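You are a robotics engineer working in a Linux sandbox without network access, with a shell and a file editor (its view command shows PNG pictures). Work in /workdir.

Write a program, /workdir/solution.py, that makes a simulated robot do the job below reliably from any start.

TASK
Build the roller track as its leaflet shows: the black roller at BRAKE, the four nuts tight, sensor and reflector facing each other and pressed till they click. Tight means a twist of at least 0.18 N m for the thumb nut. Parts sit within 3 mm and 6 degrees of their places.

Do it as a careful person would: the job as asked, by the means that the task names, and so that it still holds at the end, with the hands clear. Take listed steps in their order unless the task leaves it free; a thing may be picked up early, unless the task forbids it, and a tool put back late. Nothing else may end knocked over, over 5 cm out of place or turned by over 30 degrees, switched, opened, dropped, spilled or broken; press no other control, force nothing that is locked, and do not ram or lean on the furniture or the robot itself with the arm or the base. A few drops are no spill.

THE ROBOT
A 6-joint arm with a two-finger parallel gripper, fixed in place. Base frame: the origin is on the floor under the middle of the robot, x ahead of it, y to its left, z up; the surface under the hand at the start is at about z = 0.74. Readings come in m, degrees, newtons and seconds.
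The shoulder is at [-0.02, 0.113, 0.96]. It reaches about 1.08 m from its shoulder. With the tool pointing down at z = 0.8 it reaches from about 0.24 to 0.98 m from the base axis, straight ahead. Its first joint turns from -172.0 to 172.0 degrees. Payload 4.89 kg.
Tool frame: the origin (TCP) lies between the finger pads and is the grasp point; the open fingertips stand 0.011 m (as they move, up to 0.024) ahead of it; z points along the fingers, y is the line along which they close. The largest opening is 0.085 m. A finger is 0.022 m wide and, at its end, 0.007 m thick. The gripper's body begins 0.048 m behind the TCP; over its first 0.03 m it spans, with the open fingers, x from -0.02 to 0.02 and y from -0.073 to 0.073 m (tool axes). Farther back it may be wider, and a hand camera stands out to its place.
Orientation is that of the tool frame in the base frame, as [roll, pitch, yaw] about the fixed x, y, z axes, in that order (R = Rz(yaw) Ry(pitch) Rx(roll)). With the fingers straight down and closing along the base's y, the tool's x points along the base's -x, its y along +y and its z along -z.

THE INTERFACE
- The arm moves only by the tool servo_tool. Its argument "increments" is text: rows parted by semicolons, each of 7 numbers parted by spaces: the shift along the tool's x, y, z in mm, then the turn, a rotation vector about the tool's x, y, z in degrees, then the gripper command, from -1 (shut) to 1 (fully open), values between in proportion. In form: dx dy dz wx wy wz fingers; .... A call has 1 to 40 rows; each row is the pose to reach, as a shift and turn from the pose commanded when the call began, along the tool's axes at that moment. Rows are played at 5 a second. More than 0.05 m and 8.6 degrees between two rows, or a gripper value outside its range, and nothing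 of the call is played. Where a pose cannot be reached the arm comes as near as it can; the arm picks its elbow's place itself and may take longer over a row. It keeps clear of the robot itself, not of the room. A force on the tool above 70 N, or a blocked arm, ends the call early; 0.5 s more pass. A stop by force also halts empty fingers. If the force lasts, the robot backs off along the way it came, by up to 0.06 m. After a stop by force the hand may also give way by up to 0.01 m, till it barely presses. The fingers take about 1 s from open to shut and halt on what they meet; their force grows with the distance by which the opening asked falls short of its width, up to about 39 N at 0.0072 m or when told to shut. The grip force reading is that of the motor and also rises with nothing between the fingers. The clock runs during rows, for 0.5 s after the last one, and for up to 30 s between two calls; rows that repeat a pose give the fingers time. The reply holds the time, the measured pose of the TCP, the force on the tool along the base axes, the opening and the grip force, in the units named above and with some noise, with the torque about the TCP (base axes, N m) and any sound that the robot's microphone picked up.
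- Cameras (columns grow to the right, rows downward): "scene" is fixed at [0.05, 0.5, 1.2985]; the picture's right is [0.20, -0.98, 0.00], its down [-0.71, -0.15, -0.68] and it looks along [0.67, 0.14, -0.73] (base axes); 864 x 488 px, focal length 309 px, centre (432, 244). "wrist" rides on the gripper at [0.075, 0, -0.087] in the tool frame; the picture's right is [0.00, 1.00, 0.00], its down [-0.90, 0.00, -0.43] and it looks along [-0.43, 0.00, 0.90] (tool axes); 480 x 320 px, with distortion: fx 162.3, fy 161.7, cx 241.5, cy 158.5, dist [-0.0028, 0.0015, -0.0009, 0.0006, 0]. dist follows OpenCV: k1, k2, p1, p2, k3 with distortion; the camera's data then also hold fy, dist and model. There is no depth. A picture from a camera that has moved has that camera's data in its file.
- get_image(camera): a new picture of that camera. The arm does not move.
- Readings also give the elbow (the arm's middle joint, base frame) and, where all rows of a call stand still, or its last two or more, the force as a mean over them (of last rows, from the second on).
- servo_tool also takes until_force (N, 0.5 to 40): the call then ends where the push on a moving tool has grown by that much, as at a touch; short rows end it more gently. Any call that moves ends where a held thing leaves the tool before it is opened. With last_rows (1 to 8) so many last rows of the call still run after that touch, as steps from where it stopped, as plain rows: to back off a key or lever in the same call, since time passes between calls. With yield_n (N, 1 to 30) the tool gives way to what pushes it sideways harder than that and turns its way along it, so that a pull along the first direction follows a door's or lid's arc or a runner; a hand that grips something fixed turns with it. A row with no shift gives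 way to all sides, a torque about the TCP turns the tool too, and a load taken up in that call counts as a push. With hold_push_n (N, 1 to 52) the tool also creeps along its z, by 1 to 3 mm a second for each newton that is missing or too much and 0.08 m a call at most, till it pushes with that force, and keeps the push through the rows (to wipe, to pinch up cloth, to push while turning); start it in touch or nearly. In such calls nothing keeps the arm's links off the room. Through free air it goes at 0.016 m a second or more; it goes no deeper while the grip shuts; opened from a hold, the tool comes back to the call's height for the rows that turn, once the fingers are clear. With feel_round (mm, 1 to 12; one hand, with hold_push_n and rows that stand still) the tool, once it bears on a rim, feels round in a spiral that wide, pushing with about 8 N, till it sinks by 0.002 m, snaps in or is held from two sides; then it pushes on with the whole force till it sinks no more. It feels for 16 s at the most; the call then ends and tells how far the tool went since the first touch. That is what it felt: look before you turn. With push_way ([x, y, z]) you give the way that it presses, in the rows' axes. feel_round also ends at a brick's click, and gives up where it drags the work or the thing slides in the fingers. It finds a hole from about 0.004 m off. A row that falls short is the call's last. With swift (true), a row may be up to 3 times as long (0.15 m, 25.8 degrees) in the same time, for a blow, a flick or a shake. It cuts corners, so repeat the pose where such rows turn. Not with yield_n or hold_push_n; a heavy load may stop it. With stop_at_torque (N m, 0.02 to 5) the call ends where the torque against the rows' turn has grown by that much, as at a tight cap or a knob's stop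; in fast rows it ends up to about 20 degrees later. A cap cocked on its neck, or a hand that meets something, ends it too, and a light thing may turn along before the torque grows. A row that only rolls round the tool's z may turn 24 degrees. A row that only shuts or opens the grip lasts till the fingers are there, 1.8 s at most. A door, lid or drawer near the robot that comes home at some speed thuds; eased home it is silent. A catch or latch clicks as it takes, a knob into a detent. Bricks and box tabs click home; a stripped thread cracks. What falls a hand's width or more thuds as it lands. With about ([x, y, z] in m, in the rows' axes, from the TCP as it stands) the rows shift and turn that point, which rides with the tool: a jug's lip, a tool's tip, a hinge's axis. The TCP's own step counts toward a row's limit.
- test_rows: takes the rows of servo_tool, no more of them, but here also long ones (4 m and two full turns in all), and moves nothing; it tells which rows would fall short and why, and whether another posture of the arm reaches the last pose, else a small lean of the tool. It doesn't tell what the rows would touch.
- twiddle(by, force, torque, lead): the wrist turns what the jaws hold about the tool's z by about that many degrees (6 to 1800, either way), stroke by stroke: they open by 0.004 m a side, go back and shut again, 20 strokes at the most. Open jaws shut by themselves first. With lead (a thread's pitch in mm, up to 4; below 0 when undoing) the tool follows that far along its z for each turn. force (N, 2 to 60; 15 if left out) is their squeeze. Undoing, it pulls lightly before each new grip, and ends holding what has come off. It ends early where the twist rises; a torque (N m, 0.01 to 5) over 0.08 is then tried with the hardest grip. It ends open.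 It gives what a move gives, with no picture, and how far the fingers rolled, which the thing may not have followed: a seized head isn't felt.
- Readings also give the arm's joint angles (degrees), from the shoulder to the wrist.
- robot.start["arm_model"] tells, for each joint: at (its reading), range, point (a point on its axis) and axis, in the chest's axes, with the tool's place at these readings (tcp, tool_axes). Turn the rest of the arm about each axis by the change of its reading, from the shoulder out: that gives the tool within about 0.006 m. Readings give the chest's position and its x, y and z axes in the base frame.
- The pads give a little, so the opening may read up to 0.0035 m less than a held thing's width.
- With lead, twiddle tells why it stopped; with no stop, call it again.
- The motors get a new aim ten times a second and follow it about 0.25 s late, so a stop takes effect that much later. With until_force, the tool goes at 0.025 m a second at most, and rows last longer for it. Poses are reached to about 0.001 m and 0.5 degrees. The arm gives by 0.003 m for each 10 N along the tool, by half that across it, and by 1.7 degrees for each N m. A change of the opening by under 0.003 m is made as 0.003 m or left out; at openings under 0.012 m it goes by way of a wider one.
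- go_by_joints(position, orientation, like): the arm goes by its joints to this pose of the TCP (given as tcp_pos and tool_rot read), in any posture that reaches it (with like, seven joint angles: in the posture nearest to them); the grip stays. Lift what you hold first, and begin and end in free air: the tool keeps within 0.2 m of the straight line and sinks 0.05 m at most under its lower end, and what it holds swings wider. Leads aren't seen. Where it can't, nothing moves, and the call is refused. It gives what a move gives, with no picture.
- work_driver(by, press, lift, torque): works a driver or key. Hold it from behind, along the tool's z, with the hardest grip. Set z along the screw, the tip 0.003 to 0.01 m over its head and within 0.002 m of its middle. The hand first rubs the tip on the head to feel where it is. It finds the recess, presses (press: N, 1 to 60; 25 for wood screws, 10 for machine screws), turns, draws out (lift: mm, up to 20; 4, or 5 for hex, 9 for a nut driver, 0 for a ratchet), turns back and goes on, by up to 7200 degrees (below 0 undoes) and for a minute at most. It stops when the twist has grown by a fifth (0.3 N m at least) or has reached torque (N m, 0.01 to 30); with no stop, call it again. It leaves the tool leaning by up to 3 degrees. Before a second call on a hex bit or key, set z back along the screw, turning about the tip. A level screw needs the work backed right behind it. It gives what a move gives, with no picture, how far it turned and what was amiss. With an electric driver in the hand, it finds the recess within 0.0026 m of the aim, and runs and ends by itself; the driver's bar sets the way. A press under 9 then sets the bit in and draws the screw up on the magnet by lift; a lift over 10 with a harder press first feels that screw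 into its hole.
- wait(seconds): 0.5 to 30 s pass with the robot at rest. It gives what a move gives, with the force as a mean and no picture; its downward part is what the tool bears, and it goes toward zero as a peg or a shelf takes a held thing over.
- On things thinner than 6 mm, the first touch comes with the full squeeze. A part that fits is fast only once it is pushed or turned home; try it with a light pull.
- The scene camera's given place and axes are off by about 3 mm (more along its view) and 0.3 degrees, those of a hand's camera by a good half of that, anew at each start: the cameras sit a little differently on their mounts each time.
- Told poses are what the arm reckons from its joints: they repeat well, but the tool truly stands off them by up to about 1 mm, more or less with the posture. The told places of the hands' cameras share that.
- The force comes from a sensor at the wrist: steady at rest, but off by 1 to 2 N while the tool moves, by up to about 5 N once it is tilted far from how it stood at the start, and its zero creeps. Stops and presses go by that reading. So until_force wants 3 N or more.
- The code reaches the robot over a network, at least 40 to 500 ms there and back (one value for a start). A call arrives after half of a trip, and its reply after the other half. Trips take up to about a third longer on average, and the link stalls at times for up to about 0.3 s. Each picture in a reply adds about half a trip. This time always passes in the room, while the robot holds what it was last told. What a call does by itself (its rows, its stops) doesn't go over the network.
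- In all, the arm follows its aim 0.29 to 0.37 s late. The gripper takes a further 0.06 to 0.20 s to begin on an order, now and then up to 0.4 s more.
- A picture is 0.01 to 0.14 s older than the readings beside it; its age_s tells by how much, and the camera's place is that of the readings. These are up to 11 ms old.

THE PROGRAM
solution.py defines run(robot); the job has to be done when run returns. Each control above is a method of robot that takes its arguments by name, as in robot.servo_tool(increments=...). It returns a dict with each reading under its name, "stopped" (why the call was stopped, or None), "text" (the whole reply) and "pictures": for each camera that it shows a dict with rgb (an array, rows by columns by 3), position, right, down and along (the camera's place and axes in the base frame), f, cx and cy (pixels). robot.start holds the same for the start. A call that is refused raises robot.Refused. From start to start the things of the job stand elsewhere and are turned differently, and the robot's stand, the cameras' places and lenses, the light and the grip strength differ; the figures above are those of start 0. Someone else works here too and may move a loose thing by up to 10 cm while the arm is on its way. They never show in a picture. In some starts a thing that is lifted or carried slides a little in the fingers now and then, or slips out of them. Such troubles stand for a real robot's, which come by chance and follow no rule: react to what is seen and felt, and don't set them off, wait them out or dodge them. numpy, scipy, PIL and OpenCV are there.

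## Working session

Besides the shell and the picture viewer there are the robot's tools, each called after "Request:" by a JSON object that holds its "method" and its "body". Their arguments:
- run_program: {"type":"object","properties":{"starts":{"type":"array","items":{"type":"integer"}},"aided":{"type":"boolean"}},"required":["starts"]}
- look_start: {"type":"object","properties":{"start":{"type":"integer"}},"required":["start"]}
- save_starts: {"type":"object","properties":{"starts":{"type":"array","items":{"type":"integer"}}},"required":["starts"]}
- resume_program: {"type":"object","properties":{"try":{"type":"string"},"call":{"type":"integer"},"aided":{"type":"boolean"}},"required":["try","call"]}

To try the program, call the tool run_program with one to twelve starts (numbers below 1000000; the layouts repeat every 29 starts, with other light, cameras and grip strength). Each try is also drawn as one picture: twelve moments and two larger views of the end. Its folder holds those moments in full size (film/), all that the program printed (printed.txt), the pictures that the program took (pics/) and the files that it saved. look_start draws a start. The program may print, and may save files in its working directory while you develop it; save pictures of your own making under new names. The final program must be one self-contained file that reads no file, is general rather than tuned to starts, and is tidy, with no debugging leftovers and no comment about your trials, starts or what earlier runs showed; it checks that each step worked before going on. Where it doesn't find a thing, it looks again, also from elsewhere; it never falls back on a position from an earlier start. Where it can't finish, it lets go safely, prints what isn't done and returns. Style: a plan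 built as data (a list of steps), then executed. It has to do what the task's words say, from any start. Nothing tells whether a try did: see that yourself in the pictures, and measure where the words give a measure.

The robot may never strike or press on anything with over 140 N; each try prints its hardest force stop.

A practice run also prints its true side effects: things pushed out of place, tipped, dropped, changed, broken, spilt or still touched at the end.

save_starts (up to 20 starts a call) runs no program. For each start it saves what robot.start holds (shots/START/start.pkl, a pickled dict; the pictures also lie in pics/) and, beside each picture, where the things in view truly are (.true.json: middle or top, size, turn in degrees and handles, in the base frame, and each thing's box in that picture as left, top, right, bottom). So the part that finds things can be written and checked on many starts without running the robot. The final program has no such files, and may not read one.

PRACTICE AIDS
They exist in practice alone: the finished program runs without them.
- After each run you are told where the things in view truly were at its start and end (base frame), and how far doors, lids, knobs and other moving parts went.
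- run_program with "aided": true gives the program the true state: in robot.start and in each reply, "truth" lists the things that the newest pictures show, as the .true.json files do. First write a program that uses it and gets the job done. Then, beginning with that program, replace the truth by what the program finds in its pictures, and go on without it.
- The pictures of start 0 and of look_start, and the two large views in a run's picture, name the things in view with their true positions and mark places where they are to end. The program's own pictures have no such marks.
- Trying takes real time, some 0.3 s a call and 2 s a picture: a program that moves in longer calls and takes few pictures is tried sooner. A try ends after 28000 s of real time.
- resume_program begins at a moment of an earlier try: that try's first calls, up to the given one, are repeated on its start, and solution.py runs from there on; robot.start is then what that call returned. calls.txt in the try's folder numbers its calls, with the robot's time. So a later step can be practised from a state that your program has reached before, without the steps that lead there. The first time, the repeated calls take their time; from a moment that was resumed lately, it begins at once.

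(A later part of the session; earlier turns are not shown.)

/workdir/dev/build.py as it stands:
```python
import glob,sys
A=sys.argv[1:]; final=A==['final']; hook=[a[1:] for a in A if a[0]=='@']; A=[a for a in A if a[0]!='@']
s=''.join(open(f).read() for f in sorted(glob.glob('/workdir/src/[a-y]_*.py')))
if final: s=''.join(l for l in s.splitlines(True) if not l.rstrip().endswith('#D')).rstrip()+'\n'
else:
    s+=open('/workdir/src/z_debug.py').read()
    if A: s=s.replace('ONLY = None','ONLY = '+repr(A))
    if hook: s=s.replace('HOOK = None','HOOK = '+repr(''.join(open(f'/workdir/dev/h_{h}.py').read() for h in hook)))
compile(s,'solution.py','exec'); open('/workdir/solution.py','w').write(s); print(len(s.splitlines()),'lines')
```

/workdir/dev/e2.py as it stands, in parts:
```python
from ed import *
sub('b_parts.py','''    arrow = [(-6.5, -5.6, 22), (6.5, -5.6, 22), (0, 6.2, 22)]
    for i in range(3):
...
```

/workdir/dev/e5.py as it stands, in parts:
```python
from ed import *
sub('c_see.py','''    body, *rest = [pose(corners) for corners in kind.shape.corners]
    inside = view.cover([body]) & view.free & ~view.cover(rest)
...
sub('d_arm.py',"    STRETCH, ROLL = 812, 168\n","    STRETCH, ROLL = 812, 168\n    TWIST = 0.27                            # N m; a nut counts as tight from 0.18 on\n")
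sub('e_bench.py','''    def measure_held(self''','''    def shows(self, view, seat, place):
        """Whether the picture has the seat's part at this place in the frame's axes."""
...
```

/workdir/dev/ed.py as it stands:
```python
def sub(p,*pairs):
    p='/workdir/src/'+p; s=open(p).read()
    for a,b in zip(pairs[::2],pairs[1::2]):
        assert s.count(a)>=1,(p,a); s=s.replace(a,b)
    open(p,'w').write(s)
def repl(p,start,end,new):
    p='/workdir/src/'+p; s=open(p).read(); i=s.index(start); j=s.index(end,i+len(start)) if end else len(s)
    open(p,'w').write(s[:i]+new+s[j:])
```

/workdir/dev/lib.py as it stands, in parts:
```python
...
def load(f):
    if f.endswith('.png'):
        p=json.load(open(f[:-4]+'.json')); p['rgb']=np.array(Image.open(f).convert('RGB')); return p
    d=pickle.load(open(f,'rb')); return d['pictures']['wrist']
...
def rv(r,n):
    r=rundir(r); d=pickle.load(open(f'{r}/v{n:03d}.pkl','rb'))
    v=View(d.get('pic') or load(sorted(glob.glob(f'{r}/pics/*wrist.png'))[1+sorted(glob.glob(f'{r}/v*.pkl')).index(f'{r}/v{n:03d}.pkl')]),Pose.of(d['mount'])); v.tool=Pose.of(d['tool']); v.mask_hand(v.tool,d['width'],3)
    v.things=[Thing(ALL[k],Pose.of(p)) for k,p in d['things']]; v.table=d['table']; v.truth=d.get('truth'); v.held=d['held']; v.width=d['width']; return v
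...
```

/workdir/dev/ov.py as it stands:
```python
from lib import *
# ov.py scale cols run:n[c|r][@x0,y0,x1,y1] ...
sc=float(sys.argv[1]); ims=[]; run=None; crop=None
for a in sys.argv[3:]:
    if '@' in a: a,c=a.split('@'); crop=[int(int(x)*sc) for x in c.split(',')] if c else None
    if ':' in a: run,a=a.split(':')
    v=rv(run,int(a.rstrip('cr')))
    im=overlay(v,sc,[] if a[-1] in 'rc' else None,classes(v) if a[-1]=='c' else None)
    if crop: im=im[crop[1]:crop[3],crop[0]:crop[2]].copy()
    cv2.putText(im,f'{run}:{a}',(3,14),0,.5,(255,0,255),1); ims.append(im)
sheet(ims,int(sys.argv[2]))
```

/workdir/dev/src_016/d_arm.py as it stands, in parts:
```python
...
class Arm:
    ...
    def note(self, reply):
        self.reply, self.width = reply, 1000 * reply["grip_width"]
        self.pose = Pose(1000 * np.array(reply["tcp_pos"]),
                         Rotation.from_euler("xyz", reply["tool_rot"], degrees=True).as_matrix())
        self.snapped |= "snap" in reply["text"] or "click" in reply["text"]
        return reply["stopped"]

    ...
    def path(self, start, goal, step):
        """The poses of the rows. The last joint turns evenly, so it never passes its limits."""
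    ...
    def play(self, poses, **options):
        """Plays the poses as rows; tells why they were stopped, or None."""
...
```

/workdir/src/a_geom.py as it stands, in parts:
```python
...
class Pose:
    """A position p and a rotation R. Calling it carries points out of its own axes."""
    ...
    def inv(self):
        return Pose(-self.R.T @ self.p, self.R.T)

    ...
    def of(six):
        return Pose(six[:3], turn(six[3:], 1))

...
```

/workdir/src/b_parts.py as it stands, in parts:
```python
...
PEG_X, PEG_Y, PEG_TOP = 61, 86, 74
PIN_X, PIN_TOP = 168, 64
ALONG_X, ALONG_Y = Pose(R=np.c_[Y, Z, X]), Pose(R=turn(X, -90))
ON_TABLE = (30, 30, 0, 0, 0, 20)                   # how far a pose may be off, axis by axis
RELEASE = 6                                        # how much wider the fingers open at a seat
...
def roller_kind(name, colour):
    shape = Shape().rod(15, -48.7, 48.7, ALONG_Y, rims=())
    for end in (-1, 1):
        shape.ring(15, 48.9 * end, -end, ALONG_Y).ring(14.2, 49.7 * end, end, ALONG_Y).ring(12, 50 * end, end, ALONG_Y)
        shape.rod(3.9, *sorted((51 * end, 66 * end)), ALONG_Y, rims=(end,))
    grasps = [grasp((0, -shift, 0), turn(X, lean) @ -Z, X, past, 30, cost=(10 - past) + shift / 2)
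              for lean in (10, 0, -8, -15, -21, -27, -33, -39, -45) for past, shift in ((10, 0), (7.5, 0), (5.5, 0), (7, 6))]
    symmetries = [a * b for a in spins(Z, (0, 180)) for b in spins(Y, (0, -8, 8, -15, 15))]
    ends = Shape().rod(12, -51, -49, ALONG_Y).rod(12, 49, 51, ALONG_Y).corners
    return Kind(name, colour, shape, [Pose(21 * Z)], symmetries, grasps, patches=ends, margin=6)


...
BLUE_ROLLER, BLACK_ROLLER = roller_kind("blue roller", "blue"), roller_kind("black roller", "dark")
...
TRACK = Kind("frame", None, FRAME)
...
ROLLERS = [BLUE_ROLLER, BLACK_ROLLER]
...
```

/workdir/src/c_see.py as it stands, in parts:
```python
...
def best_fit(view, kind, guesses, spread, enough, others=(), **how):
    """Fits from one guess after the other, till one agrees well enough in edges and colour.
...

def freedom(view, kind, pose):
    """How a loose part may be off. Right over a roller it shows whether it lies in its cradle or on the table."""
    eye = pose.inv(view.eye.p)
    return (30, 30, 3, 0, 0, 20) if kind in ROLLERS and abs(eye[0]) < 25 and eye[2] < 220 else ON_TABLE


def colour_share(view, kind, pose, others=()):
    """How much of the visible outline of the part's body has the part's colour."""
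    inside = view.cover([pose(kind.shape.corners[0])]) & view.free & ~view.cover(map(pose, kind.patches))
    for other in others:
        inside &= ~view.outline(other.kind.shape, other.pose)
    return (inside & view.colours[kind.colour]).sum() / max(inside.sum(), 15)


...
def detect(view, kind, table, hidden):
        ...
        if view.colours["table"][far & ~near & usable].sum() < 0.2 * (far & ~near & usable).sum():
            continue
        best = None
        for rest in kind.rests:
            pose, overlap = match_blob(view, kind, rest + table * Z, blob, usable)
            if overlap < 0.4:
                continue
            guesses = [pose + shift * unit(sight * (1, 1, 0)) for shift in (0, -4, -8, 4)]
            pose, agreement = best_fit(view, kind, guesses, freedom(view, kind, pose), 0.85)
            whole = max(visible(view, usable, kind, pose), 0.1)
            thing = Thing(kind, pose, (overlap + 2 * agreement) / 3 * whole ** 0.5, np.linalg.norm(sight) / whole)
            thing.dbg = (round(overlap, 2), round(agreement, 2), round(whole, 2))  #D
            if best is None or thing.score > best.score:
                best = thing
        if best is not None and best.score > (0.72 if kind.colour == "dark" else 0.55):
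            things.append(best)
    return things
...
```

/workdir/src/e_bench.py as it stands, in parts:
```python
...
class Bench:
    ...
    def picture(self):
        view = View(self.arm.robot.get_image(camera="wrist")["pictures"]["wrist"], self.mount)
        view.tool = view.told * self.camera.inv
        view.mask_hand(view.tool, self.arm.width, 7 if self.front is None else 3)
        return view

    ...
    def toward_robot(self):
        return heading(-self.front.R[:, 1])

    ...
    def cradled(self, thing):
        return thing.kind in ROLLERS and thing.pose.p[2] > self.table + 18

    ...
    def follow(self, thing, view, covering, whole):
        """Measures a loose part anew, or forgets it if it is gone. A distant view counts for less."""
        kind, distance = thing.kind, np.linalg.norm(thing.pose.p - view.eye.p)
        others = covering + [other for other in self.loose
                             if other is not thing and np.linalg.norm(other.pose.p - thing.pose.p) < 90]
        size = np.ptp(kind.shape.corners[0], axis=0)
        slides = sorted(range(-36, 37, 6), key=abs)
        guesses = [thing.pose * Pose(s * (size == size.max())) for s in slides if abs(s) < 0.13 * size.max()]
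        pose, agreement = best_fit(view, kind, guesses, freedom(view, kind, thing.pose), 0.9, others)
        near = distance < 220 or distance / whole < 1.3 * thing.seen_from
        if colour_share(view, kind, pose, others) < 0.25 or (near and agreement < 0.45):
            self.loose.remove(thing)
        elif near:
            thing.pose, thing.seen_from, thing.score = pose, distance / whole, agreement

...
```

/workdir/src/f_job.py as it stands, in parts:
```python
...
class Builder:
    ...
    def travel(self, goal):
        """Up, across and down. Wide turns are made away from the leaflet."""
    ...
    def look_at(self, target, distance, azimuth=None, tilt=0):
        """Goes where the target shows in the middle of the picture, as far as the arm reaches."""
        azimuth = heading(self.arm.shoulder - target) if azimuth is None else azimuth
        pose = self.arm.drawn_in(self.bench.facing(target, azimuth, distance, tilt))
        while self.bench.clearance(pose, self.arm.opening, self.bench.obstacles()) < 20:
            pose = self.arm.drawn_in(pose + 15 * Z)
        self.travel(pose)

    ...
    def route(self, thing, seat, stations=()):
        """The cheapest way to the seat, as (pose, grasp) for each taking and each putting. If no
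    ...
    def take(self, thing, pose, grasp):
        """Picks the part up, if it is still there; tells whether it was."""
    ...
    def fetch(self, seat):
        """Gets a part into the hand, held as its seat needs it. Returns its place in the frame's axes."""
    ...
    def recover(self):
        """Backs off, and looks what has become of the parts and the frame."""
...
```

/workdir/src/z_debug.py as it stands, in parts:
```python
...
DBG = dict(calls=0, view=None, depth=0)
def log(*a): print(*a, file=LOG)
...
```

```bash
cd /workdir/dev; cat > t37.py <<'E'
# loose rollers from right over: variants against truth
from lib import *
import collections,re,types
from multiprocessing import Pool
def one(r):
    res=[]; prev=None
    for f in sorted(glob.glob(f'/workdir/runs/{r}/v*.pkl')):
        n=int(os.path.basename(f)[1:-4])
        if n>260: break
        d=pickle.load(open(f,'rb')); p0,prev=prev,d
        if d['held'] or not d['truth'] or p0 is None: continue
        tool=Pose.of(d['tool'])
        for name,six in p0['things']:
            p=Pose.of(six)
            if 'roller' not in name or p.p[2]>770: continue
            q=tool.inv(p.p)
            if abs(q[1])>8 or abs(q[0])>15 or not 60<q[2]<110: continue
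            tr=min((1000*np.array(x['centre']) for x in d['truth'] if 'roller' in x['name']),key=lambda c:np.linalg.norm(c-p.p))
            if np.linalg.norm(tr-p.p)>20: continue
            v=rv(r,n); kind=BLUE_ROLLER if 'blue' in name else BLACK_ROLLER; T=d['table']
            others=[t for t in v.things if t.kind is TRACK or 15<np.linalg.norm(t.pose.p-p.p)<90]
            def at(h):
                s=p.p-v.eye.p
                return p+s*(T+h-p.p[2])/s[2]
            def G(p,sl): return [p*Pose(s*Y) for s in sl]
            s6=(0,-6,6,-12,12); s3=(0,-3,3,-6,6,-9,9,-12,12)
            flat=lambda h: p+(T+h-p.p[2])*Z
            V={'old':(G(p,s6),(30,30,3,0,0,20),.9),'disc':(G(flat(21),s6)+G(at(15),s6),ON_TABLE,.9),'disc95':(G(flat(21),s6)+G(at(15),s6),ON_TABLE,.95),
               'disc3':(G(flat(21),s3)+G(at(15),s6),ON_TABLE,.95),'z.3':(G(flat(21),s6)+G(at(15),s6),(30,30,.3,0,0,20),.95)}
            for k,(g,sp,en) in V.items():
                e,a=best_fit(v,kind,g,sp,en,others); ax=e.R[:,1]*np.sign(e.R[:,1]@tool.R[:,0])
                res.append((k,r[1:3]+r[9:]+'#'+str(n)+name[2],a,(e.p-tr)@ax,(e.p-tr)[2],tr[2]-740))
    return res
if __name__=='__main__':
    runs=[os.path.basename(r) for a in sys.argv[1:] for r in sorted(glob.glob('/workdir/runs/'+a+'*'))]
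    R=sum(Pool(2).map(one,runs),[])
    for k in dict.fromkeys(r[0] for r in R):
        A=[r for r in R if r[0]==k]; a=np.array([r[2:] for r in A])
        print(k,len(A),'agree %.2f min %.2f'%(a[:,0].mean(),a[:,0].min()),'along,z mean',a[:,1:3].mean(0),'sd',a[:,1:3].std(0),'n low',(a[:,3]<19).sum())
        print('   ',' '.join('%s(%.2f a%.1f z%.1f h%.0f)'%r[1:] for r in A if abs(r[3]-a[:,1].mean())>2.3 or abs(r[4])>2.2 or r[2]<.55 or abs(r[5]-21)>1.5))
E
time python3 t37.py 019 020 021 022 023 024 025 026
```

```text
old 252 agree 0.84 min 0.54 along,z mean [-0.16 -0.76] sd [1.3  0.89] n low 0
    230#22a(0.88 a3.9 z1.5 h21) 231#66u(0.90 a-1.3 z-2.8 h21) 231#84u(0.88 a-0.3 z-2.5 h21) 231#102u(0.83 a-0.1 z-2.5 h21) 231#136u(0.81 a0.1 z-2.4 h21) 2411#40u(0.74 a4.9 z3.2 h21) 2412#129u(0.86 a-2.7 z-3.8 h21) 248#30a(0.68 a3.0 z2.3 h21) 249#40u(0.75 a-0.4 z-2.2 h21) 249#58u(0.54 a-8.0 z-1.5 h21) 249#80u(0.79 a-0.0 z-2.2 h21) 2544#22a(0.79 a4.3 z1.7 h21) 2544#40u(0.81 a2.5 z-1.0 h21) 2546#139u(0.84 a-3.7 z-1.8 h21) 2547#22a(0.84 a4.5 z1.6 h21) 2547#125u(0.85 a-0.3 z-2.4 h21) 2550#22a(0.85 a4.1 z2.8 h21) 2550#137u(0.93 a-5.3 z-3.9 h21) 2550#139u(0.94 a-5.7 z-3.8 h21) 268#101u(0.93 a-4.8 z-3.0 h21)
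disc 252 agree 0.84 min 0.66 along,z mean [ 0.21 -0.14] sd [0.85 0.56] n low 0
    249#58u(0.81 a-3.2 z-6.5 h21) 2537#110u(0.86 a2.9 z-0.4 h21) 2537#134u(0.89 a3.7 z-0.4 h21) 2544#40u(0.82 a2.6 z-0.5 h21)
disc95 252 agree 0.84 min 0.66 along,z mean [ 0.21 -0.14] sd [0.85 0.56] n low 0
    249#58u(0.81 a-3.2 z-6.5 h21) 2537#110u(0.86 a2.9 z-0.4 h21) 2537#134u(0.89 a3.7 z-0.4 h21) 2544#40u(0.82 a2.6 z-0.5 h21)
disc3 252 agree 0.85 min 0.66 along,z mean [ 0.22 -0.14] sd [0.85 0.56] n low 0
    249#58u(0.81 a-3.2 z-6.5 h21) 2537#134u(0.89 a3.7 z-0.4 h21) 2544#40u(0.82 a2.6 z-0.5 h21)
z.3 252 agree 0.84 min 0.64 along,z mean [ 0.16 -0.22] sd [0.83 0.55] n low 0
    249#58u(0.80 a-3.0 z-6.3 h21) 2537#134u(0.89 a3.0 z-0.7 h21) 2544#40u(0.82 a2.6 z-0.6 h21)
real	1m45.696s
user	3m1.588s
sys	0m0.670s
```

```bash
cd /workdir/dev; cat > t38.py <<'E'
from lib import *
for r in sorted(glob.glob('/workdir/runs/0*')):
    S=set()
    for f in sorted(glob.glob(r+'/v*.pkl'))[::3]:
        d=pickle.load(open(f,'rb'))
        if d['held']: continue
        for x in d.get('truth') or []:
            if 'roller' in x['name'] and (x['centre'][2]<.7595 or .7625<x['centre'][2]<.785 or x['centre'][2]>.789 or abs(x.get('tilt',90)-90)>3): S.add((x['centre'][2],x.get('tilt'),os.path.basename(f)))
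    if S: print(os.path.basename(r),sorted(S)[:4])
E
python3 t38.py; rm -f c.png; python3 ov.py 3 3 024_start9:58@150,40,330,220 58r
```

```text
Traceback (most recent call last):
  File "/workdir/dev/t38.py", line 6, in <module>
    if d['held']: continue
       ~^^^^^^^^
KeyError: 'held'
```

View /workdir/dev/c.png

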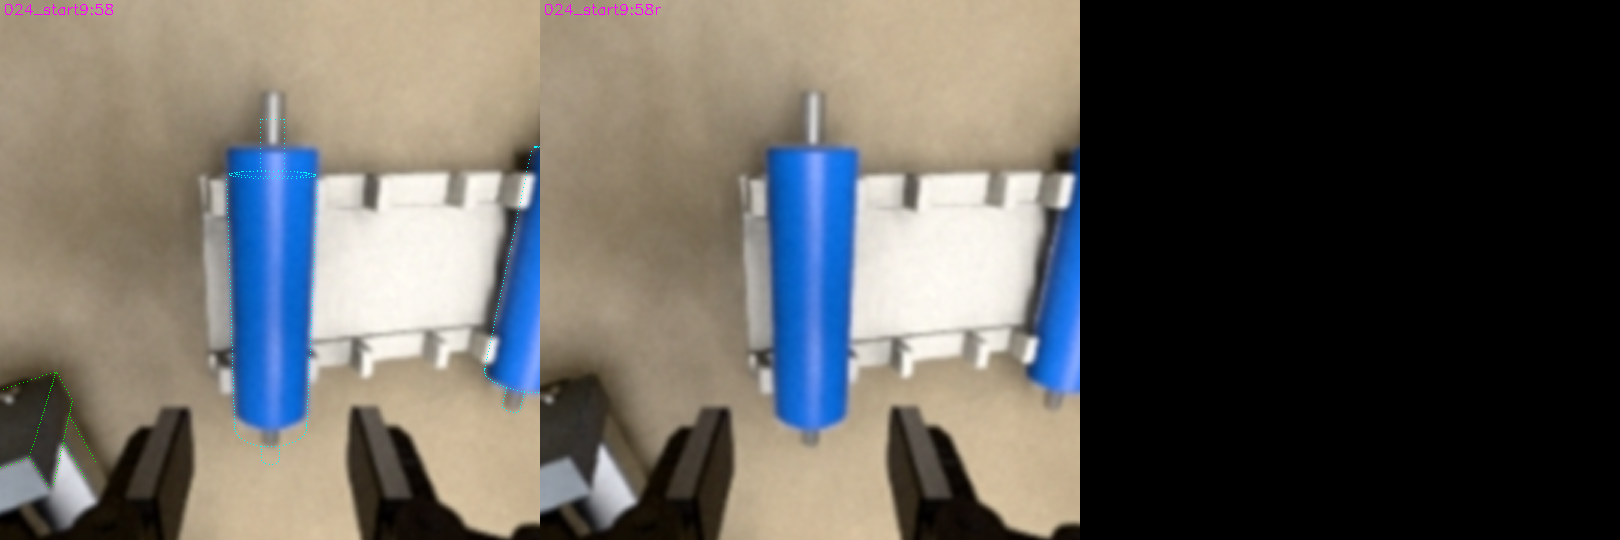

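```bash
cd /workdir/dev; sed -i "s/d\['held'\]: continue/d.get('held',True): continue/" t38.py; python3 t38.py; cat h_drop.py; ls h_*
```

```text
022_start28 [(0.873, 0, 'v008.pkl')]
# fetch a part, drop it, and fetch it again
def drop_test(self, kind):
    arm, bench = self.arm, self.bench
    seat = [s[2] for s in _plan0() if len(s) > 2 and s[2].kind is kind][0]
    self.fetch(seat); p = arm.pose.p.copy(); p[2] = bench.table
    log("FETCHED", kind.name, DBG["calls"])
    arm.move(arm.pose.moved((0, 0, 0, 0, 5, 0), arm.pose * Pose(15 * Z)))
    arm.opening = arm.width + 4
    arm.play([arm.pose + 6 * i * Z for i in range(1, 5)]); bench.held = None
    arm.opening = 85
    self.look_at(p, 300, bench.toward_robot()); bench.observe()
    key = kind.name.split()[-1]
    log("DROP", 0, kind.name, DBG["calls"], [(np.round(1000 * np.array(x["centre"]) - p), x["tilt"]) for x in DBG["truth"] if key in x["name"] and np.linalg.norm(1000 * np.array(x["centre"]) - p) < 120])
    for t in bench.loose:
        if t.kind is kind and np.linalg.norm(t.pose.p - p) < 120: t.score = 3
_plan0 = plan
def plan(): return _plan0()[:3] + [("drop", drop_test, k) for k in [NUT] * 5]
h_drop.py
h_slide.py
```

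```bash
cd /workdir/dev; python3 - <<'E'
from ed import *
repl('c_see.py','def freedom(','def colour_share','')
sub('c_see.py','guesses, freedom(view, kind, pose), 0.85)','guesses, ON_TABLE, 0.85)')
sub('e_bench.py',
'''        pose, agreement = best_fit(view, kind, guesses, freedom(view, kind, thing.pose), 0.9, others)
''','''        if kind in ROLLERS and distance < 220 and abs(thing.pose.inv(view.eye.p)[0]) < 30:
            # From right over a roller it shows whether it lies in its cradle or on the table.
            sight, rise = thing.pose.p - view.eye.p, -CRADLE_HEIGHT if self.cradled(thing) else CRADLE_HEIGHT
            guesses += [guess + sight * rise / sight[2] for guess in guesses]
        pose, agreement = best_fit(view, kind, guesses, ON_TABLE, 0.9, others)
''',
'thing.pose.p[2] > self.table + 18','thing.pose.p[2] > self.table + 15 + CRADLE_HEIGHT / 2')
sub('b_parts.py','PIN_X, PIN_TOP = 168, 64\n','PIN_X, PIN_TOP = 168, 64\nCRADLE_HEIGHT = 6                                  # how far it holds a roller off the table\n',
'[Pose(21 * Z)]','[Pose((15 + CRADLE_HEIGHT) * Z)]')
E
cat > h_dropr.py <<'E'
# fetch a roller, drop it on the way, and go on
def drop_test(self, seat, frac, height):
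    arm, bench = self.arm, self.bench
    place = self.fetch(seat); p0 = arm.pose
    goal = bench.frame * place * bench.held.pose.inv
    p = p0.p + frac * (goal.p - p0.p); p[2] = bench.table + height
    self.travel(Pose(p, p0.R))
    arm.opening = arm.width + 6
    arm.play([arm.pose] * 6); bench.held = None
    self.recover()
    p[2] = bench.table
    log("DROP", DBG["calls"], [(np.round(bench.front.inv(1000 * np.array(x["centre"]))), x["tilt"]) for x in DBG["truth"] if "roller" in x["name"]])
    for t in bench.loose:
        if t.kind is seat.kind and np.linalg.norm(t.pose.p - p) < 100: t.score = 3
_plan0 = plan
def plan():
    P = _plan0(); out = P[:4]
    for s, (frac, height) in zip(P[4:11], [(0.25, 70), (0.1, 90), (0.3, 160), (0.15, 160), (0.4, 160), (0.2, 120), (0.3, 60)]):
        out += [("drop", drop_test, s[2], frac, height), s]
    return out
E
python3 build.py @dropr
```

```text
1537 lines
```

Request:
{"method": "run_program", "body": {"starts": [52,53], "aided": true}}

```text
start 52: the program ran to its end; ended at 2827 s after 1011 calls; force stops 0; side effects: none; picture: runs/027_start52/film.png
truly, at the start (base frame, m): track frame middle [0.441, 0.528, 0.784], turned -46.0 degrees; black brake roller middle [0.319, 0.835, 0.761], turned -38.0 degrees; blue roller middle [0.225, 0.909, 0.761], turned -38.0 degrees; blue roller middle [0.272, 0.872, 0.761], turned -38.0 degrees; blue roller middle [0.367, 0.798, 0.761], turned -38.0 degrees; blue roller middle [0.743, 0.43, 0.761], turned -43.0 degrees; blue roller middle [0.787, 0.389, 0.761], turned -43.0 degrees; blue roller middle [0.831, 0.348, 0.761], turned -43.0 degrees; guide rail middle [0.377, 0.297, 0.748], turned -37.0 degrees; guide rail middle [0.368,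 0.404, 0.748], turned -50.0 degrees; end stop middle [0.656, 0.205, 0.758], turned -78.0 degrees; thumb nut middle [0.202, 0.522, 0.747], turned 152.0 degrees; thumb nut middle [0.495, 0.151, 0.747], turned 34.0 degrees; thumb nut middle [0.254, 0.708, 0.747], turned 10.0 degrees; thumb nut middle [0.777, 0.223, 0.747], turned 124.0 degrees; light sensor middle [0.603, 0.373, 0.751], turned 63.0 degrees
truly, at the end (base frame, m): track frame middle [0.441, 0.528, 0.784], turned -46.0 degrees; black brake roller middle [0.319, 0.786, 0.772], turned -50.0 degrees; blue roller middle [0.224, 0.909, 0.761], turned -38.0 degrees; blue roller middle [0.272, 0.872, 0.761], turned -38.0 degrees; blue roller middle [0.367, 0.798, 0.761], turned -38.0 degrees; blue roller middle [0.743, 0.43, 0.761], turned -43.0 degrees; blue roller middle [0.787, 0.389, 0.761], turned -43.0 degrees; blue roller middle [0.831, 0.348, 0.761], turned -43.0 degrees; guide rail middle [0.377, 0.297, 0.748], turned -37.0 degrees; guide rail middle [0.368, 0.404, 0.748], turned -50.0 degrees; end stop middle [0.656, 0.205, 0.758], turned -78.0 degrees; thumb nut middle [0.202, 0.522, 0.747], turned 152.0 degrees; thumb nut middle [0.495, 0.151, 0.747], turned 34.0 degrees; thumb nut middle [0.254, 0.708, 0.747], turned 10.0 degrees; thumb nut middle [0.777, 0.223, 0.747], turned 124.0 degrees; light sensor middle [0.603, 0.373, 0.751], turned 63.0 degrees
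lay in the black roller at BRAKE: the black roller can't be got at
lay in the black roller at BRAKE: the black roller can't be got at
lay in the black roller at BRAKE: the black roller can't be got at
lay in the black roller at BRAKE: the black roller can't be got at
lay in the black roller at BRAKE: the black roller can't be got at
lay in the black roller at BRAKE: the black roller can't be got at
Not done: lay in the black roller at BRAKE, drop, lay in the blue roll

start 53: the program ran to its end; ended at 2123 s after 801 calls; force stops 0; side effects: none; picture: runs/027_start53/film.png
truly, at the start (base frame, m): track frame middle [0.588, 0.517, 0.784], turned -46.0 degrees; black brake roller middle [0.412, 0.764, 0.761], turned -43.0 degrees; blue roller middle [0.325, 0.846, 0.761], turned -43.0 degrees; blue roller middle [0.369, 0.805, 0.761], turned -43.0 degrees; blue roller middle [0.456, 0.722, 0.761], turned -43.0 degrees; blue roller middle [0.751, 0.355, 0.761], turned -44.0 degrees; blue roller middle [0.794, 0.314, 0.761], turned -44.0 degrees; blue roller middle [0.837, 0.272, 0.761], turned -44.0 degrees; guide rail middle [0.477, 0.262, 0.748], turned -39.0 degrees; guide rail middle [0.454, 0.404, 0.748], turned -58.0 degrees; end stop middle [0.896, 0.196, 0.758], turned 148.0 degrees; thumb nut middle [0.235, 0.573, 0.747], turned -96.0 degrees; thumb nut middle [0.687, 0.139, 0.747], turned 60.0 degrees; thumb nut middle [0.362, 0.64, 0.747], turned 125.0 degrees; thumb nut middle [0.787, 0.082, 0.747], turned 70.0 degrees; light sensor middle [0.61, 0.274, 0.751], turned 93.0 degrees
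truly, at the end (base frame, m): track frame middle [0.588, 0.517, 0.784], turned -46.0 degrees; black brake roller middle [0.425, 0.733, 0.771], turned -43.0 degrees; blue roller middle [0.325, 0.846, 0.761], turned -43.0 degrees; blue roller middle [0.369, 0.805, 0.761], turned -43.0 degrees; blue roller middle [0.456, 0.722, 0.761], turned -43.0 degrees; blue roller middle [0.751, 0.355, 0.761], turned -44.0 degrees; blue roller middle [0.794, 0.314, 0.761], turned -44.0 degrees; blue roller middle [0.837, 0.272, 0.761], turned -44.0 degrees; guide rail middle [0.477, 0.262, 0.748], turned -39.0 degrees; guide rail middle [0.454, 0.404, 0.748], turned -58.0 degrees; end stop middle [0.896, 0.196, 0.758], turned 148.0 degrees; thumb nut middle [0.235, 0.573, 0.747], turned -96.0 degrees; thumb nut middle [0.687, 0.139, 0.747], turned 60.0 degrees; thumb nut middle [0.362, 0.64, 0.747], turned 125.0 degrees; thumb nut middle [0.787, 0.082, 0.747], turned 70.0 degrees; light sensor middle [0.61, 0.274, 0.751], turned 93.0 degrees
lay in the black roller at BRAKE: the black roller can't be got at
lay in the black roller at BRAKE: no black roller is to be seen
lay in the black roller at BRAKE: the black roller can't be got at
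lay in the black roller at BRAKE: the black roller can't be got at
lay in the black roller at BRAKE: no black roller is to be seen
lay in the black roller at BRAKE: the black roller can't be got at
Not done: lay in the black roller at BRAKE, drop, lay in the blue roll
```

```bash
cd /workdir/dev; cat slips.py; python3 slips.py 2>&1 | tail -60; grep -h DROP ../runs/027_*/log.txt | cut -c1-400; for r in 027_start52 027_start53; do grep -A45 DROP ../runs/$r/log.txt | grep -v ' err ' | cut -c1-170 | head -32; done
```

```text
import sys,glob,re
for d in sorted(glob.glob('/workdir/runs/0[12]*')):
    try: L=open(d+'/log.txt').read().split('\n')
    except: continue
    step=''
    for i,l in enumerate(L):
        if l.startswith('=='): step=l[3:]
        if 'left the tool' in l and l.lstrip().startswith('#'):
            prev=[x for x in L[:i] if x.lstrip().startswith('#') and ' p [' in x][-1]
            ctx=[x.strip() for x in L[:i] if re.match(r' (take|insert|put_down)',x)][-1]
            g=lambda x:re.search(r'p \[(.*?)\]',x).group(1)
            print(d[-11:],step[-16:],l.split()[0],ctx[:8],'from',g(prev),'at',g(l),re.search(r'row \d+',l).group(0),'thud' if 'thud' in l else '')
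/010_start2 mount reflector #429 put_down from 32.34 239.99 93.56 at 40.77 240.27 163.46 row 6 thud
/010_start2 mount reflector #448 put_down from 73.74 287.02 67.46 at 64.73 277.63 164.06 row 6 thud
/010_start3 nt blue roller 3 #78 take from -297.67 -60.88 32.77 at -298.13 -61.28 76.07 row 7 
014_start11 on the reflector #35 take from 330.11 -92.44 28.84 at 308.52 -90.93 69.94 row 8 
015_start13 he blue roller 6 #129 take from -460.81 11.04 32.15 at -459.62 8.91 75.45 row 7 
015_start13 on the reflector #338 take from 307.08 -152.47 29.05 at 311.73 -173.16 68.85 row 7 
015_start14 he blue roller 1 #44 take from 240.84 2.96 32.77 at 241.01 2.69 79.47 row 7 
015_start14 he blue roller 5 #126 take from -362.69 -48.73 37.77 at -366.53 -47.84 82.37 row 7 
016_start18 he blue roller 5 #117 take from -391.87 76.16 34.98 at -388.86 75.25 79.08 row 7 
022_start23  on guide rail 1 #155 take from 12.45 -136.38 26.55 at 13.08 -136.02 59.65 row 5 
022_start23 on the reflector #482 insert r from -38.52 -180.05 95.45 at -16.84 -150.23 164.05 row 6 thud
022_start27  on guide rail 1 #160 take from 78.20 -152.45 26.31 at 78.34 -152.44 62.81 row 6 
/023_start2 ut on the sensor #443 insert s from -1.34 220.48 94.49 at 43.10 88.31 163.59 row 9 thud
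023_start27  roller at BRAKE #35 take from -325.15 -57.53 35.03 at -325.04 -56.95 83.63 row 8 
023_start27 ut on the sensor #449 put_down from 241.87 -30.18 77.63 at -6.98 -191.63 62.33 row 29 
/023_start3 he blue roller 5 #120 insert b from 413.08 14.08 85.91 at 334.97 10.48 163.51 row 6 thud
/023_start3 on the reflector #373 take from -288.86 71.63 45.11 at -288.45 72.46 95.21 row 8 
/023_start3 ut on the sensor #441 put_down from -239.20 143.43 76.91 at -198.04 153.53 163.61 row 6 thud
024_start11  on the end stop #337 take from 229.23 -212.94 40.62 at 228.32 -212.67 89.12 row 8 
024_start11 ut on the sensor #464 insert s from -9.44 -215.50 95.22 at 60.53 -87.81 153.02 row 8 thud
/024_start5 he blue roller 1 #45 take from 265.16 104.98 33.84 at 264.80 104.21 64.44 row 5 
/024_start5 he blue roller 2 #79 insert b from -307.58 -75.85 82.84 at -255.70 -60.58 163.04 row 5 thud
/024_start9 tart thumb nut 1 #206 insert t from -95.54 -146.86 76.64 at -108.05 -106.69 164.84 row 5 
025_start42 he blue roller 2 #63 take from 331.80 27.16 36.14 at 334.34 29.58 85.54 row 8 
025_start42 he blue roller 2 #77 take from 331.68 27.42 36.44 at 332.50 27.89 67.14 row 5 
025_start49 ut on the sensor #430 put_down from 252.78 -140.40 66.57 at 250.33 -147.94 152.57 row 3 
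026_start66 he blue roller 3 #99 take from 326.01 120.95 32.42 at 327.49 114.48 68.02 row 6 
DROP 37 [(array([-270.,   92.,   32.]), 106), (array([-425.,  109.,   21.]), 90), (array([-365.,  118.,   21.]), 90), (array([-245.,  135.,   21.]), 90), (array([280., 151.,  21.]), 90), (array([340., 155.,  21.]), 90), (array([401., 158.,  21.]), 90)]
DROP 37 [(array([-269.,   35.,   31.]), 90), (array([-420.,   41.,   21.]), 90), (array([-360.,   45.,   21.]), 90), (array([-240.,   50.,   21.]), 90), (array([229.,   8.,  21.]), 90), (array([288.,  10.,  21.]), 90), (array([348.,  12.,  21.]), 90)]
DROP 37 [(array([-270.,   92.,   32.]), 106), (array([-425.,  109.,   21.]), 90), (array([-365.,  118.,   21.]), 90), (array([-245.,  135.,   21.]), 90), (array([280., 15
== lay in the black roller at BRAKE
 mount black roller
 route 3.3s black roller [-272.   88.   21.] None
 stations
   #38 t86 servo  8 p [0.82 -218.46 270.78] F [-0.   0.6  0.5] w 85.3 
   #39 picture
  observe 0.1s 16 new: gone:
 route 3.3s black roller [-272.   88.   21.] None
 look_anew
   #40 t94 servo  15 p [-271.08 73.00 124.68] F [-0.1  0.2  0.4] w 85.3 
   #41 picture
  observe 0.3s 15 new: blue roller[-246  135   21]0.79(0.86, 0.75, 1.0) gone:
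 survey
   #42 t98 servo  14 p [-329.91 -281.58 228.68] F [-0.2  0.3  0.7] w 85.3 
   #43 picture
  observe 0.4s 15 new: gone:
   #44 t103 servo  13 p [0.57 -281.20 228.28] F [-0.1  0.4  0.2] w 85.3 
   #45 picture
  observe 0.3s 15 new: gone:
   #46 t107 servo  13 p [330.59 -282.17 229.18] F [-0.4  0.3  0.4] w 85.3 
   #47 picture
  observe 0.4s 15 new: thumb nut[ 309 -222    8]0.93(0.78, 1.0, 1.0) gone: thumb nut[ 303 -223   13]0.93(0.81, 0.98, 1.0)
 survey
   #48 t114 servo  24 p [-330.17 17.58 228.38] F [ 0.  -0.1  0.5] w 85.3 
   #49 picture
  observe 0.3s 15 new: gone:
   #50 t118 servo  13 p [1.29 18.69 228.48] F [-0.6 -0.1  0. ] w 85.3 
   #51 picture
  observe 0.7s 15 new: gone:
   #52 t123 servo  13 p [330.26 17.35 230.28] F [-0.5  0.1  0.3] w 85.3 
   #53 picture
DROP 37 [(array([-269.,   35.,   31.]), 90), (array([-420.,   41.,   21.]), 90), (array([-360.,   45.,   21.]), 90), (array([-240.,   50.,   21.]), 90), (array([229.,   8
== lay in the black roller at BRAKE
 mount black roller
 route 3.4s black roller [-272.   37.   21.] None
 stations
   #38 t84 servo  8 p [0.71 -218.84 270.69] F [-0.6  0.1 -0.3] w 85.2 
   #39 picture
  observe 0.3s 16 new: gone:
 route 3.3s black roller [-272.   37.   21.] None
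 look_anew
   #40 t92 servo  15 p [-271.54 20.86 122.09] F [-0.2 -0.1  0.1] w 85.2 
   #41 picture
  observe 0.3s 15 new: blue roller[-241   48   21]0.68(0.9, 0.58, 1.0) gone:
 survey
   #42 t96 servo  13 p [-328.06 -282.23 228.99] F [-0.3 -0.   0.3] w 85.2 
   #43 picture
  observe 0.3s 15 new: gone:
   #44 t100 servo  13 p [0.66 -281.71 227.39] F [-0.6 -0.3  0.4] w 85.2 
   #45 picture
  observe 0.3s 15 new: gone:
   #46 t105 servo  13 p [331.18 -282.65 228.49] F [-0.6 -0.6  0.4] w 85.2 
   #47 picture
  observe 0.6s 15 new: gone:
 survey
   #48 t111 servo  24 p [-330.54 17.88 226.99] F [ 0.2 -0.5 -0.1] w 85.2 
   #49 picture
  observe 0.8s 15 new: gone:
   #50 t116 servo  13 p [0.82 17.53 228.29] F [-0.3 -0.9  0.4] w 85.2 
   #51 picture
  observe 0.8s 16 new: black roller[-279   39   21]0.84(0.96, 0.94, 0.79) gone:
   #52 t121 servo  13 p [330.48 17.29 228.79] F [ 0.1 -0.2 -0.1] w 85.2 
   #53 picture
```

```bash
cd /workdir/dev; cat > t39.py <<'E'
from lib import *
for r,n in (('023_start3',120),('024_start5',79),('023_start2',443),('024_start11',464),('024_start9',206),('022_start23',482)):
    print(r)
    fs=sorted(glob.glob(f'/workdir/runs/{r}/v*.pkl')); ns=[int(os.path.basename(f)[1:-4]) for f in fs]
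    i=max(k for k,m in enumerate(ns) if m<n)
    for k in (i-1,i,i+1,i+2):
        d=pickle.load(open(fs[k],'rb')); F=Pose.of(d['things'][0][1])
        key='roller' if n<150 else 'nut' if n<300 else 'sensor'
        print('  ',ns[k],[(np.round(F.inv(1000*np.array(x['centre']))).astype(int).tolist(),x['tilt']) for x in d['truth'] if key in x['name'] and abs(F.inv(1000*np.array(x['centre']))[0])>180*(key=='roller')])
E
python3 t39.py; rm -f c.png; python3 ov.py 1.6 2 027_start52:41 027_start53:41 027_start52:35 027_start53:35
```

```text
023_start3
   113 [([465, 24, 21], 90), ([406, 13, 21], 90)]
   119 [([466, 25, 21], 90), ([410, 13, 70], 90)]
   125 [([466, 26, 21], 90), ([407, 12, 21], 90)]
   127 [([467, 26, 21], 90), ([408, 12, 21], 90)]
024_start5
   72 [([-497, -46, 21], 90), ([-438, -56, 21], 90), ([-319, -74, 21], 90), ([320, 80, 21], 90), ([375, 56, 21], 90)]
   78 [([-497, -46, 21], 90), ([-438, -56, 21], 90), ([-311, -76, 70], 90), ([320, 80, 21], 90), ([375, 56, 21], 90)]
   84 [([-497, -46, 21], 90), ([-438, -56, 21], 90), ([-319, -74, 21], 90), ([320, 80, 21], 90), ([375, 56, 21], 90)]
   86 [([-497, -46, 21], 90), ([-438, -55, 21], 90), ([-318, -73, 21], 90), ([320, 81, 21], 90), ([375, 57, 21], 90)]
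023_start2
   436 [([-4, 222, 22], 0)]
   442 [([-3, 223, 72], 0)]
   448 [([15, 212, 11], 90)]
   450 [([15, 212, 11], 90)]
024_start11
   457 [([-9, -215, 21], 0)]
   463 [([-9, -213, 72], 0)]
   469 [([34, -133, 21], 0)]
   471 [([33, -133, 21], 0)]
024_start9
   199 [([-177, -253, 8], 0), ([393, -190, 8], 0), ([-96, -146, 8], 0), ([457, -114, 8], 0)]
   205 [([-177, -253, 8], 0), ([393, -190, 8], 0), ([-96, -146, 58], 0), ([457, -114, 8], 0)]
   211 [([-177, -253, 8], 0), ([393, -190, 8], 0), ([-51, -144, 8], 180), ([457, -114, 8], 0)]
   213 [([-177, -253, 8], 0), ([393, -190, 8], 0), ([-51, -144, 8], 180), ([456, -114, 8], 0)]
022_start23
   475 [([224, 9, 11], 90)]
   481 [([224, 9, 11], 90)]
   487 [([224, 9, 11], 90)]
   489 [([224, 8, 11], 90)]
```

View /workdir/dev/c.png

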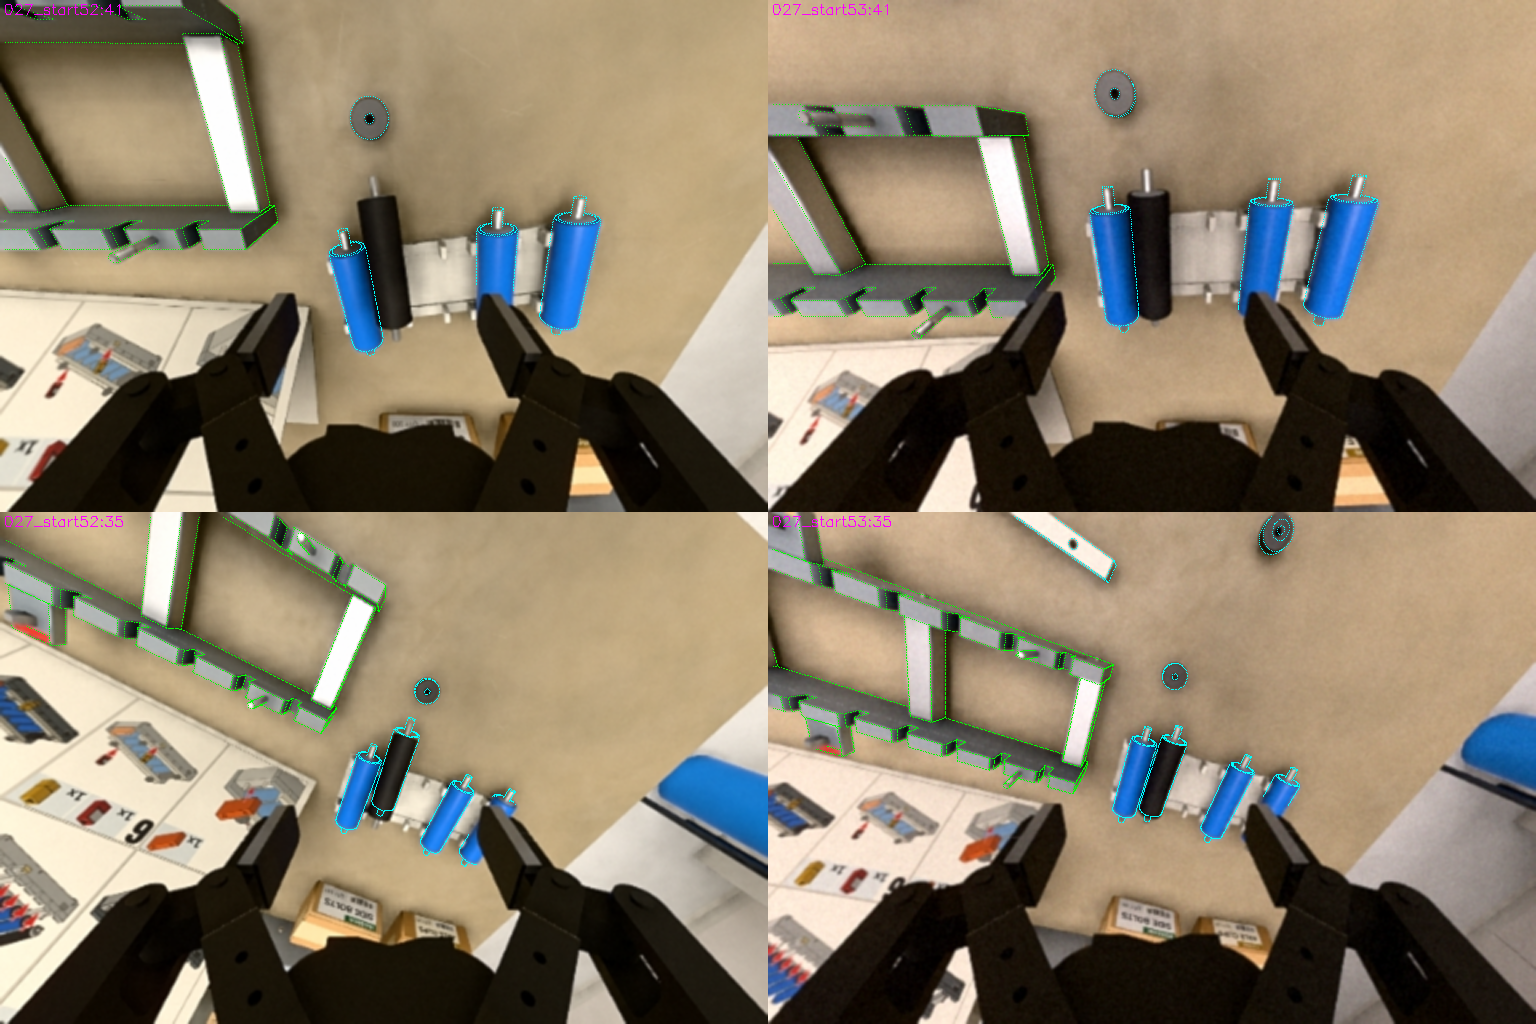

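```bash
cd /workdir/dev; echo "late detections:"; for r in ../runs/02[345]_*; do awk '/== bring/{f=1} f && /observe/ {split($0,a,"gone:"); if (a[1] ~ /roller/) n++} END{printf "%d ", n}' $r/log.txt; done; echo; cat > h_dropdata.py <<'E'
# drop rollers on the way, and look at them
import random
def drop_data(self, seat, k):
    arm, bench = self.arm, self.bench
    for thing in sorted([t for t in bench.loose if t.kind in ROLLERS and getattr(t, "orig", 0)], key=lambda t: random.random()):
        chain = self.route(thing, seat)
        if chain and self.take(thing, *chain[0]): break
    else: return
    goal = chain[1][0] * chain[1][1].tool
    up = [p + max(bench.table + 118 + 45.7 - p.p[2], 0) * Z for p in (arm.pose, goal)]
    a = arm.path(arm.pose, up[0], 35); poses = (a + arm.path(up[0], up[1], 35))
    n = len(a) + k; poses = poses[:n + 3]
    rows = [[*(arm.pose.inv * p).six, (0 if i < n - 2 else 44) / 42.5 - 1] for i, p in enumerate(poses)]
    arm.note(arm.robot.servo_tool(increments="; ".join(" ".join(f"{v:.3f}" for v in r) for r in rows)))
    arm.opening = 44; arm.play([arm.pose] * 4); bench.held = None
    known = list(bench.loose); self.recover()
    T = [x for x in DBG["truth"] if "roller" in x["name"]]
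    seen = DBG.setdefault("seen", [])
    T = [x for x in T if all(np.linalg.norm(1000 * np.array(x["centre"]) - p) > 6 for p in seen + [t.pose.p for t in known if getattr(t, "orig", 0)])]
    log("DROP", k, DBG["calls"], [(np.round(bench.front.inv(1000 * np.array(x["centre"]))), x["tilt"]) for x in T], "found", [np.round(bench.front.inv(t.pose.p)) for t in bench.loose if t not in known and t.kind in ROLLERS])
    for x in T[:1]:
        c = 1000 * np.array(x["centre"]); seen.append(c)
        if c[2] < 700: continue
        ns = []
        for swing in (0, 55, -55):
            self.look_at(c, 230, bench.toward_robot() + swing, 0); ns.append(bench.picture().n)
        log("VIEWS", json.dumps(dict(ns=ns, c=c.tolist(), name=x["name"])))
def mark(self):
    for t in self.bench.loose: t.orig = 1
import json
_plan0 = plan
def plan():
    P = _plan0(); random.seed(int(time.time()))
    return P[:3] + [("mark", mark)] + [("drop", drop_data, P[7][2], k) for k in random.choices([0, 1, 1, 2, 2, 3, 4], k=7)]
E
python3 build.py @dropdata
```

```text
late detections:
0 0 0 0 1 1 1 0 1 0 2 0 0 49 0 51 2 0 0 0 0 0 0 0 0 0 
1537 lines
```

Request:
{"method": "run_program", "body": {"starts": [54,55,56,57,58], "aided": true}}

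```text
start 54: the program ran to its end; ended at 303 s after 160 calls; force stops 0; side effects: none; picture: runs/028_start54/film.png
truly, at the start (base frame, m): track frame middle [0.629, 0.53, 0.784], turned -46.0 degrees; black brake roller middle [0.338, 0.708, 0.761], turned -72.0 degrees; blue roller middle [0.301, 0.822, 0.761], turned -72.0 degrees; blue roller middle [0.319, 0.765, 0.761], turned -72.0 degrees; blue roller middle [0.356, 0.651, 0.761], turned -72.0 degrees; blue roller middle [0.815, 0.351, 0.761], turned -42.0 degrees; blue roller middle [0.86, 0.311, 0.761], turned -42.0 degrees; blue roller middle [0.905, 0.271, 0.761], turned -42.0 degrees; guide rail middle [0.493, 0.346, 0.748], turned -43.0 degrees; guide rail middle [0.514, 0.455, 0.748], turned -43.0 degrees; end stop middle [0.739, 0.094, 0.758], turned 88.0 degrees; thumb nut middle [0.238, 0.613, 0.747], turned -135.0 degrees; thumb nut middle [0.809, 0.024, 0.747], turned 142.0 degrees; thumb nut middle [0.386, 0.504, 0.747], turned -30.0 degrees; thumb nut middle [0.767, 0.228, 0.747], turned 126.0 degrees; light sensor middle [0.673, 0.262, 0.751], turned 167.0 degrees
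truly, at the end (base frame, m): track frame middle [0.629, 0.53, 0.784], turned -46.0 degrees; black brake roller middle [0.337, 0.708, 0.761], turned -73.0 degrees; blue roller middle [0.321, 0.829, 0.761], turned -73.0 degrees; blue roller middle [0.432, 0.671, 0.758], turned 104.0 degrees; blue roller middle [0.403, 0.608, 0.755], turned 117.0 degrees; blue roller middle [0.815, 0.351, 0.761], turned -42.0 degrees; blue roller middle [0.841, 0.335, 0.771], turned 138.0 degrees; blue roller middle [0.861, 0.312, 0.761], turned 138.0 degrees; guide rail middle [0.493, 0.346, 0.748], turned -43.0 degrees; guide rail middle [0.514, 0.455, 0.748], turned -43.0 degrees; end stop middle [0.739, 0.094, 0.758], turned 88.0 degrees; thumb nut middle [0.238, 0.613, 0.747], turned -135.0 degrees; thumb nut middle [0.809, 0.024, 0.747], turned 142.0 degrees; thumb nut middle [0.386, 0.504, 0.747], turned -30.0 degrees; thumb nut middle [0.767, 0.228, 0.747], turned 126.0 degrees; light sensor middle [0.673, 0.262, 0.751], turned 167.0 degrees
The roller track is built.

start 55: the simulator could not run this start; take another

start 56: the program ran to its end; ended at 310 s after 158 calls; force stops 0; side effects: rt roller was dropped, not set down; rt roller was dropped, not set down; rt roller was dropped, not set down; rt roller was dropped, not set down; picture: runs/028_start56/film.png
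truly, at the start (base frame, m): track frame middle [0.581, 0.665, 0.784], turned -48.0 degrees; black brake roller middle [0.304, 0.845, 0.761], turned -83.0 degrees; blue roller middle [0.29, 0.965, 0.761], turned -83.0 degrees; blue roller middle [0.297, 0.905, 0.761], turned -83.0 degrees; blue roller middle [0.312, 0.786, 0.761], turned -83.0 degrees; blue roller middle [0.807, 0.498, 0.761], turned -47.0 degrees; blue roller middle [0.848, 0.454, 0.761], turned -47.0 degrees; blue roller middle [0.89, 0.41, 0.761], turned -47.0 degrees; guide rail middle [0.373, 0.53, 0.748], turned -36.0 degrees; guide rail middle [0.522, 0.464, 0.748], turned -45.0 degrees; end stop middle [0.521, 0.374, 0.758], turned -99.0 degrees; thumb nut middle [0.224, 0.713, 0.747], turned -173.0 degrees; thumb nut middle [0.65, 0.259, 0.747], turned -2.0 degrees; thumb nut middle [0.371, 0.637, 0.747], turned 19.0 degrees; thumb nut middle [0.798, 0.271, 0.747], turned -155.0 degrees; light sensor middle [0.703, 0.442, 0.751], turned 50.0 degrees
truly, at the end (base frame, m): track frame middle [0.581, 0.665, 0.784], turned -48.0 degrees; black brake roller middle [0.306, 0.847, 0.761], turned -83.0 degrees; blue roller middle [0.289, 0.966, 0.761], turned -83.0 degrees; blue roller middle [0.296, 0.906, 0.761], turned -83.0 degrees; blue roller middle [0.378, 0.705, 0.755], turned 150.0 degrees; blue roller middle [0.807, 0.498, 0.761], turned -47.0 degrees; blue roller middle [0.826, 0.474, 0.771], turned -47.0 degrees; blue roller middle [0.848, 0.455, 0.761], turned -47.0 degrees; guide rail middle [0.373, 0.53, 0.748], turned -36.0 degrees; guide rail middle [0.522, 0.464, 0.748], turned -45.0 degrees; end stop middle [0.521, 0.374, 0.758], turned -99.0 degrees; thumb nut middle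 [0.224, 0.713, 0.747], turned -173.0 degrees; thumb nut middle [0.65, 0.259, 0.747], turned -2.0 degrees; thumb nut middle [0.371, 0.637, 0.747], turned 19.0 degrees; thumb nut middle [0.798, 0.271, 0.747], turned -155.0 degrees; light sensor middle [0.703, 0.442, 0.751], turned 50.0 degrees
The roller track is built.

start 57: the simulator could not run this start; take another

start 58: the simulator could not run this start; take another
```

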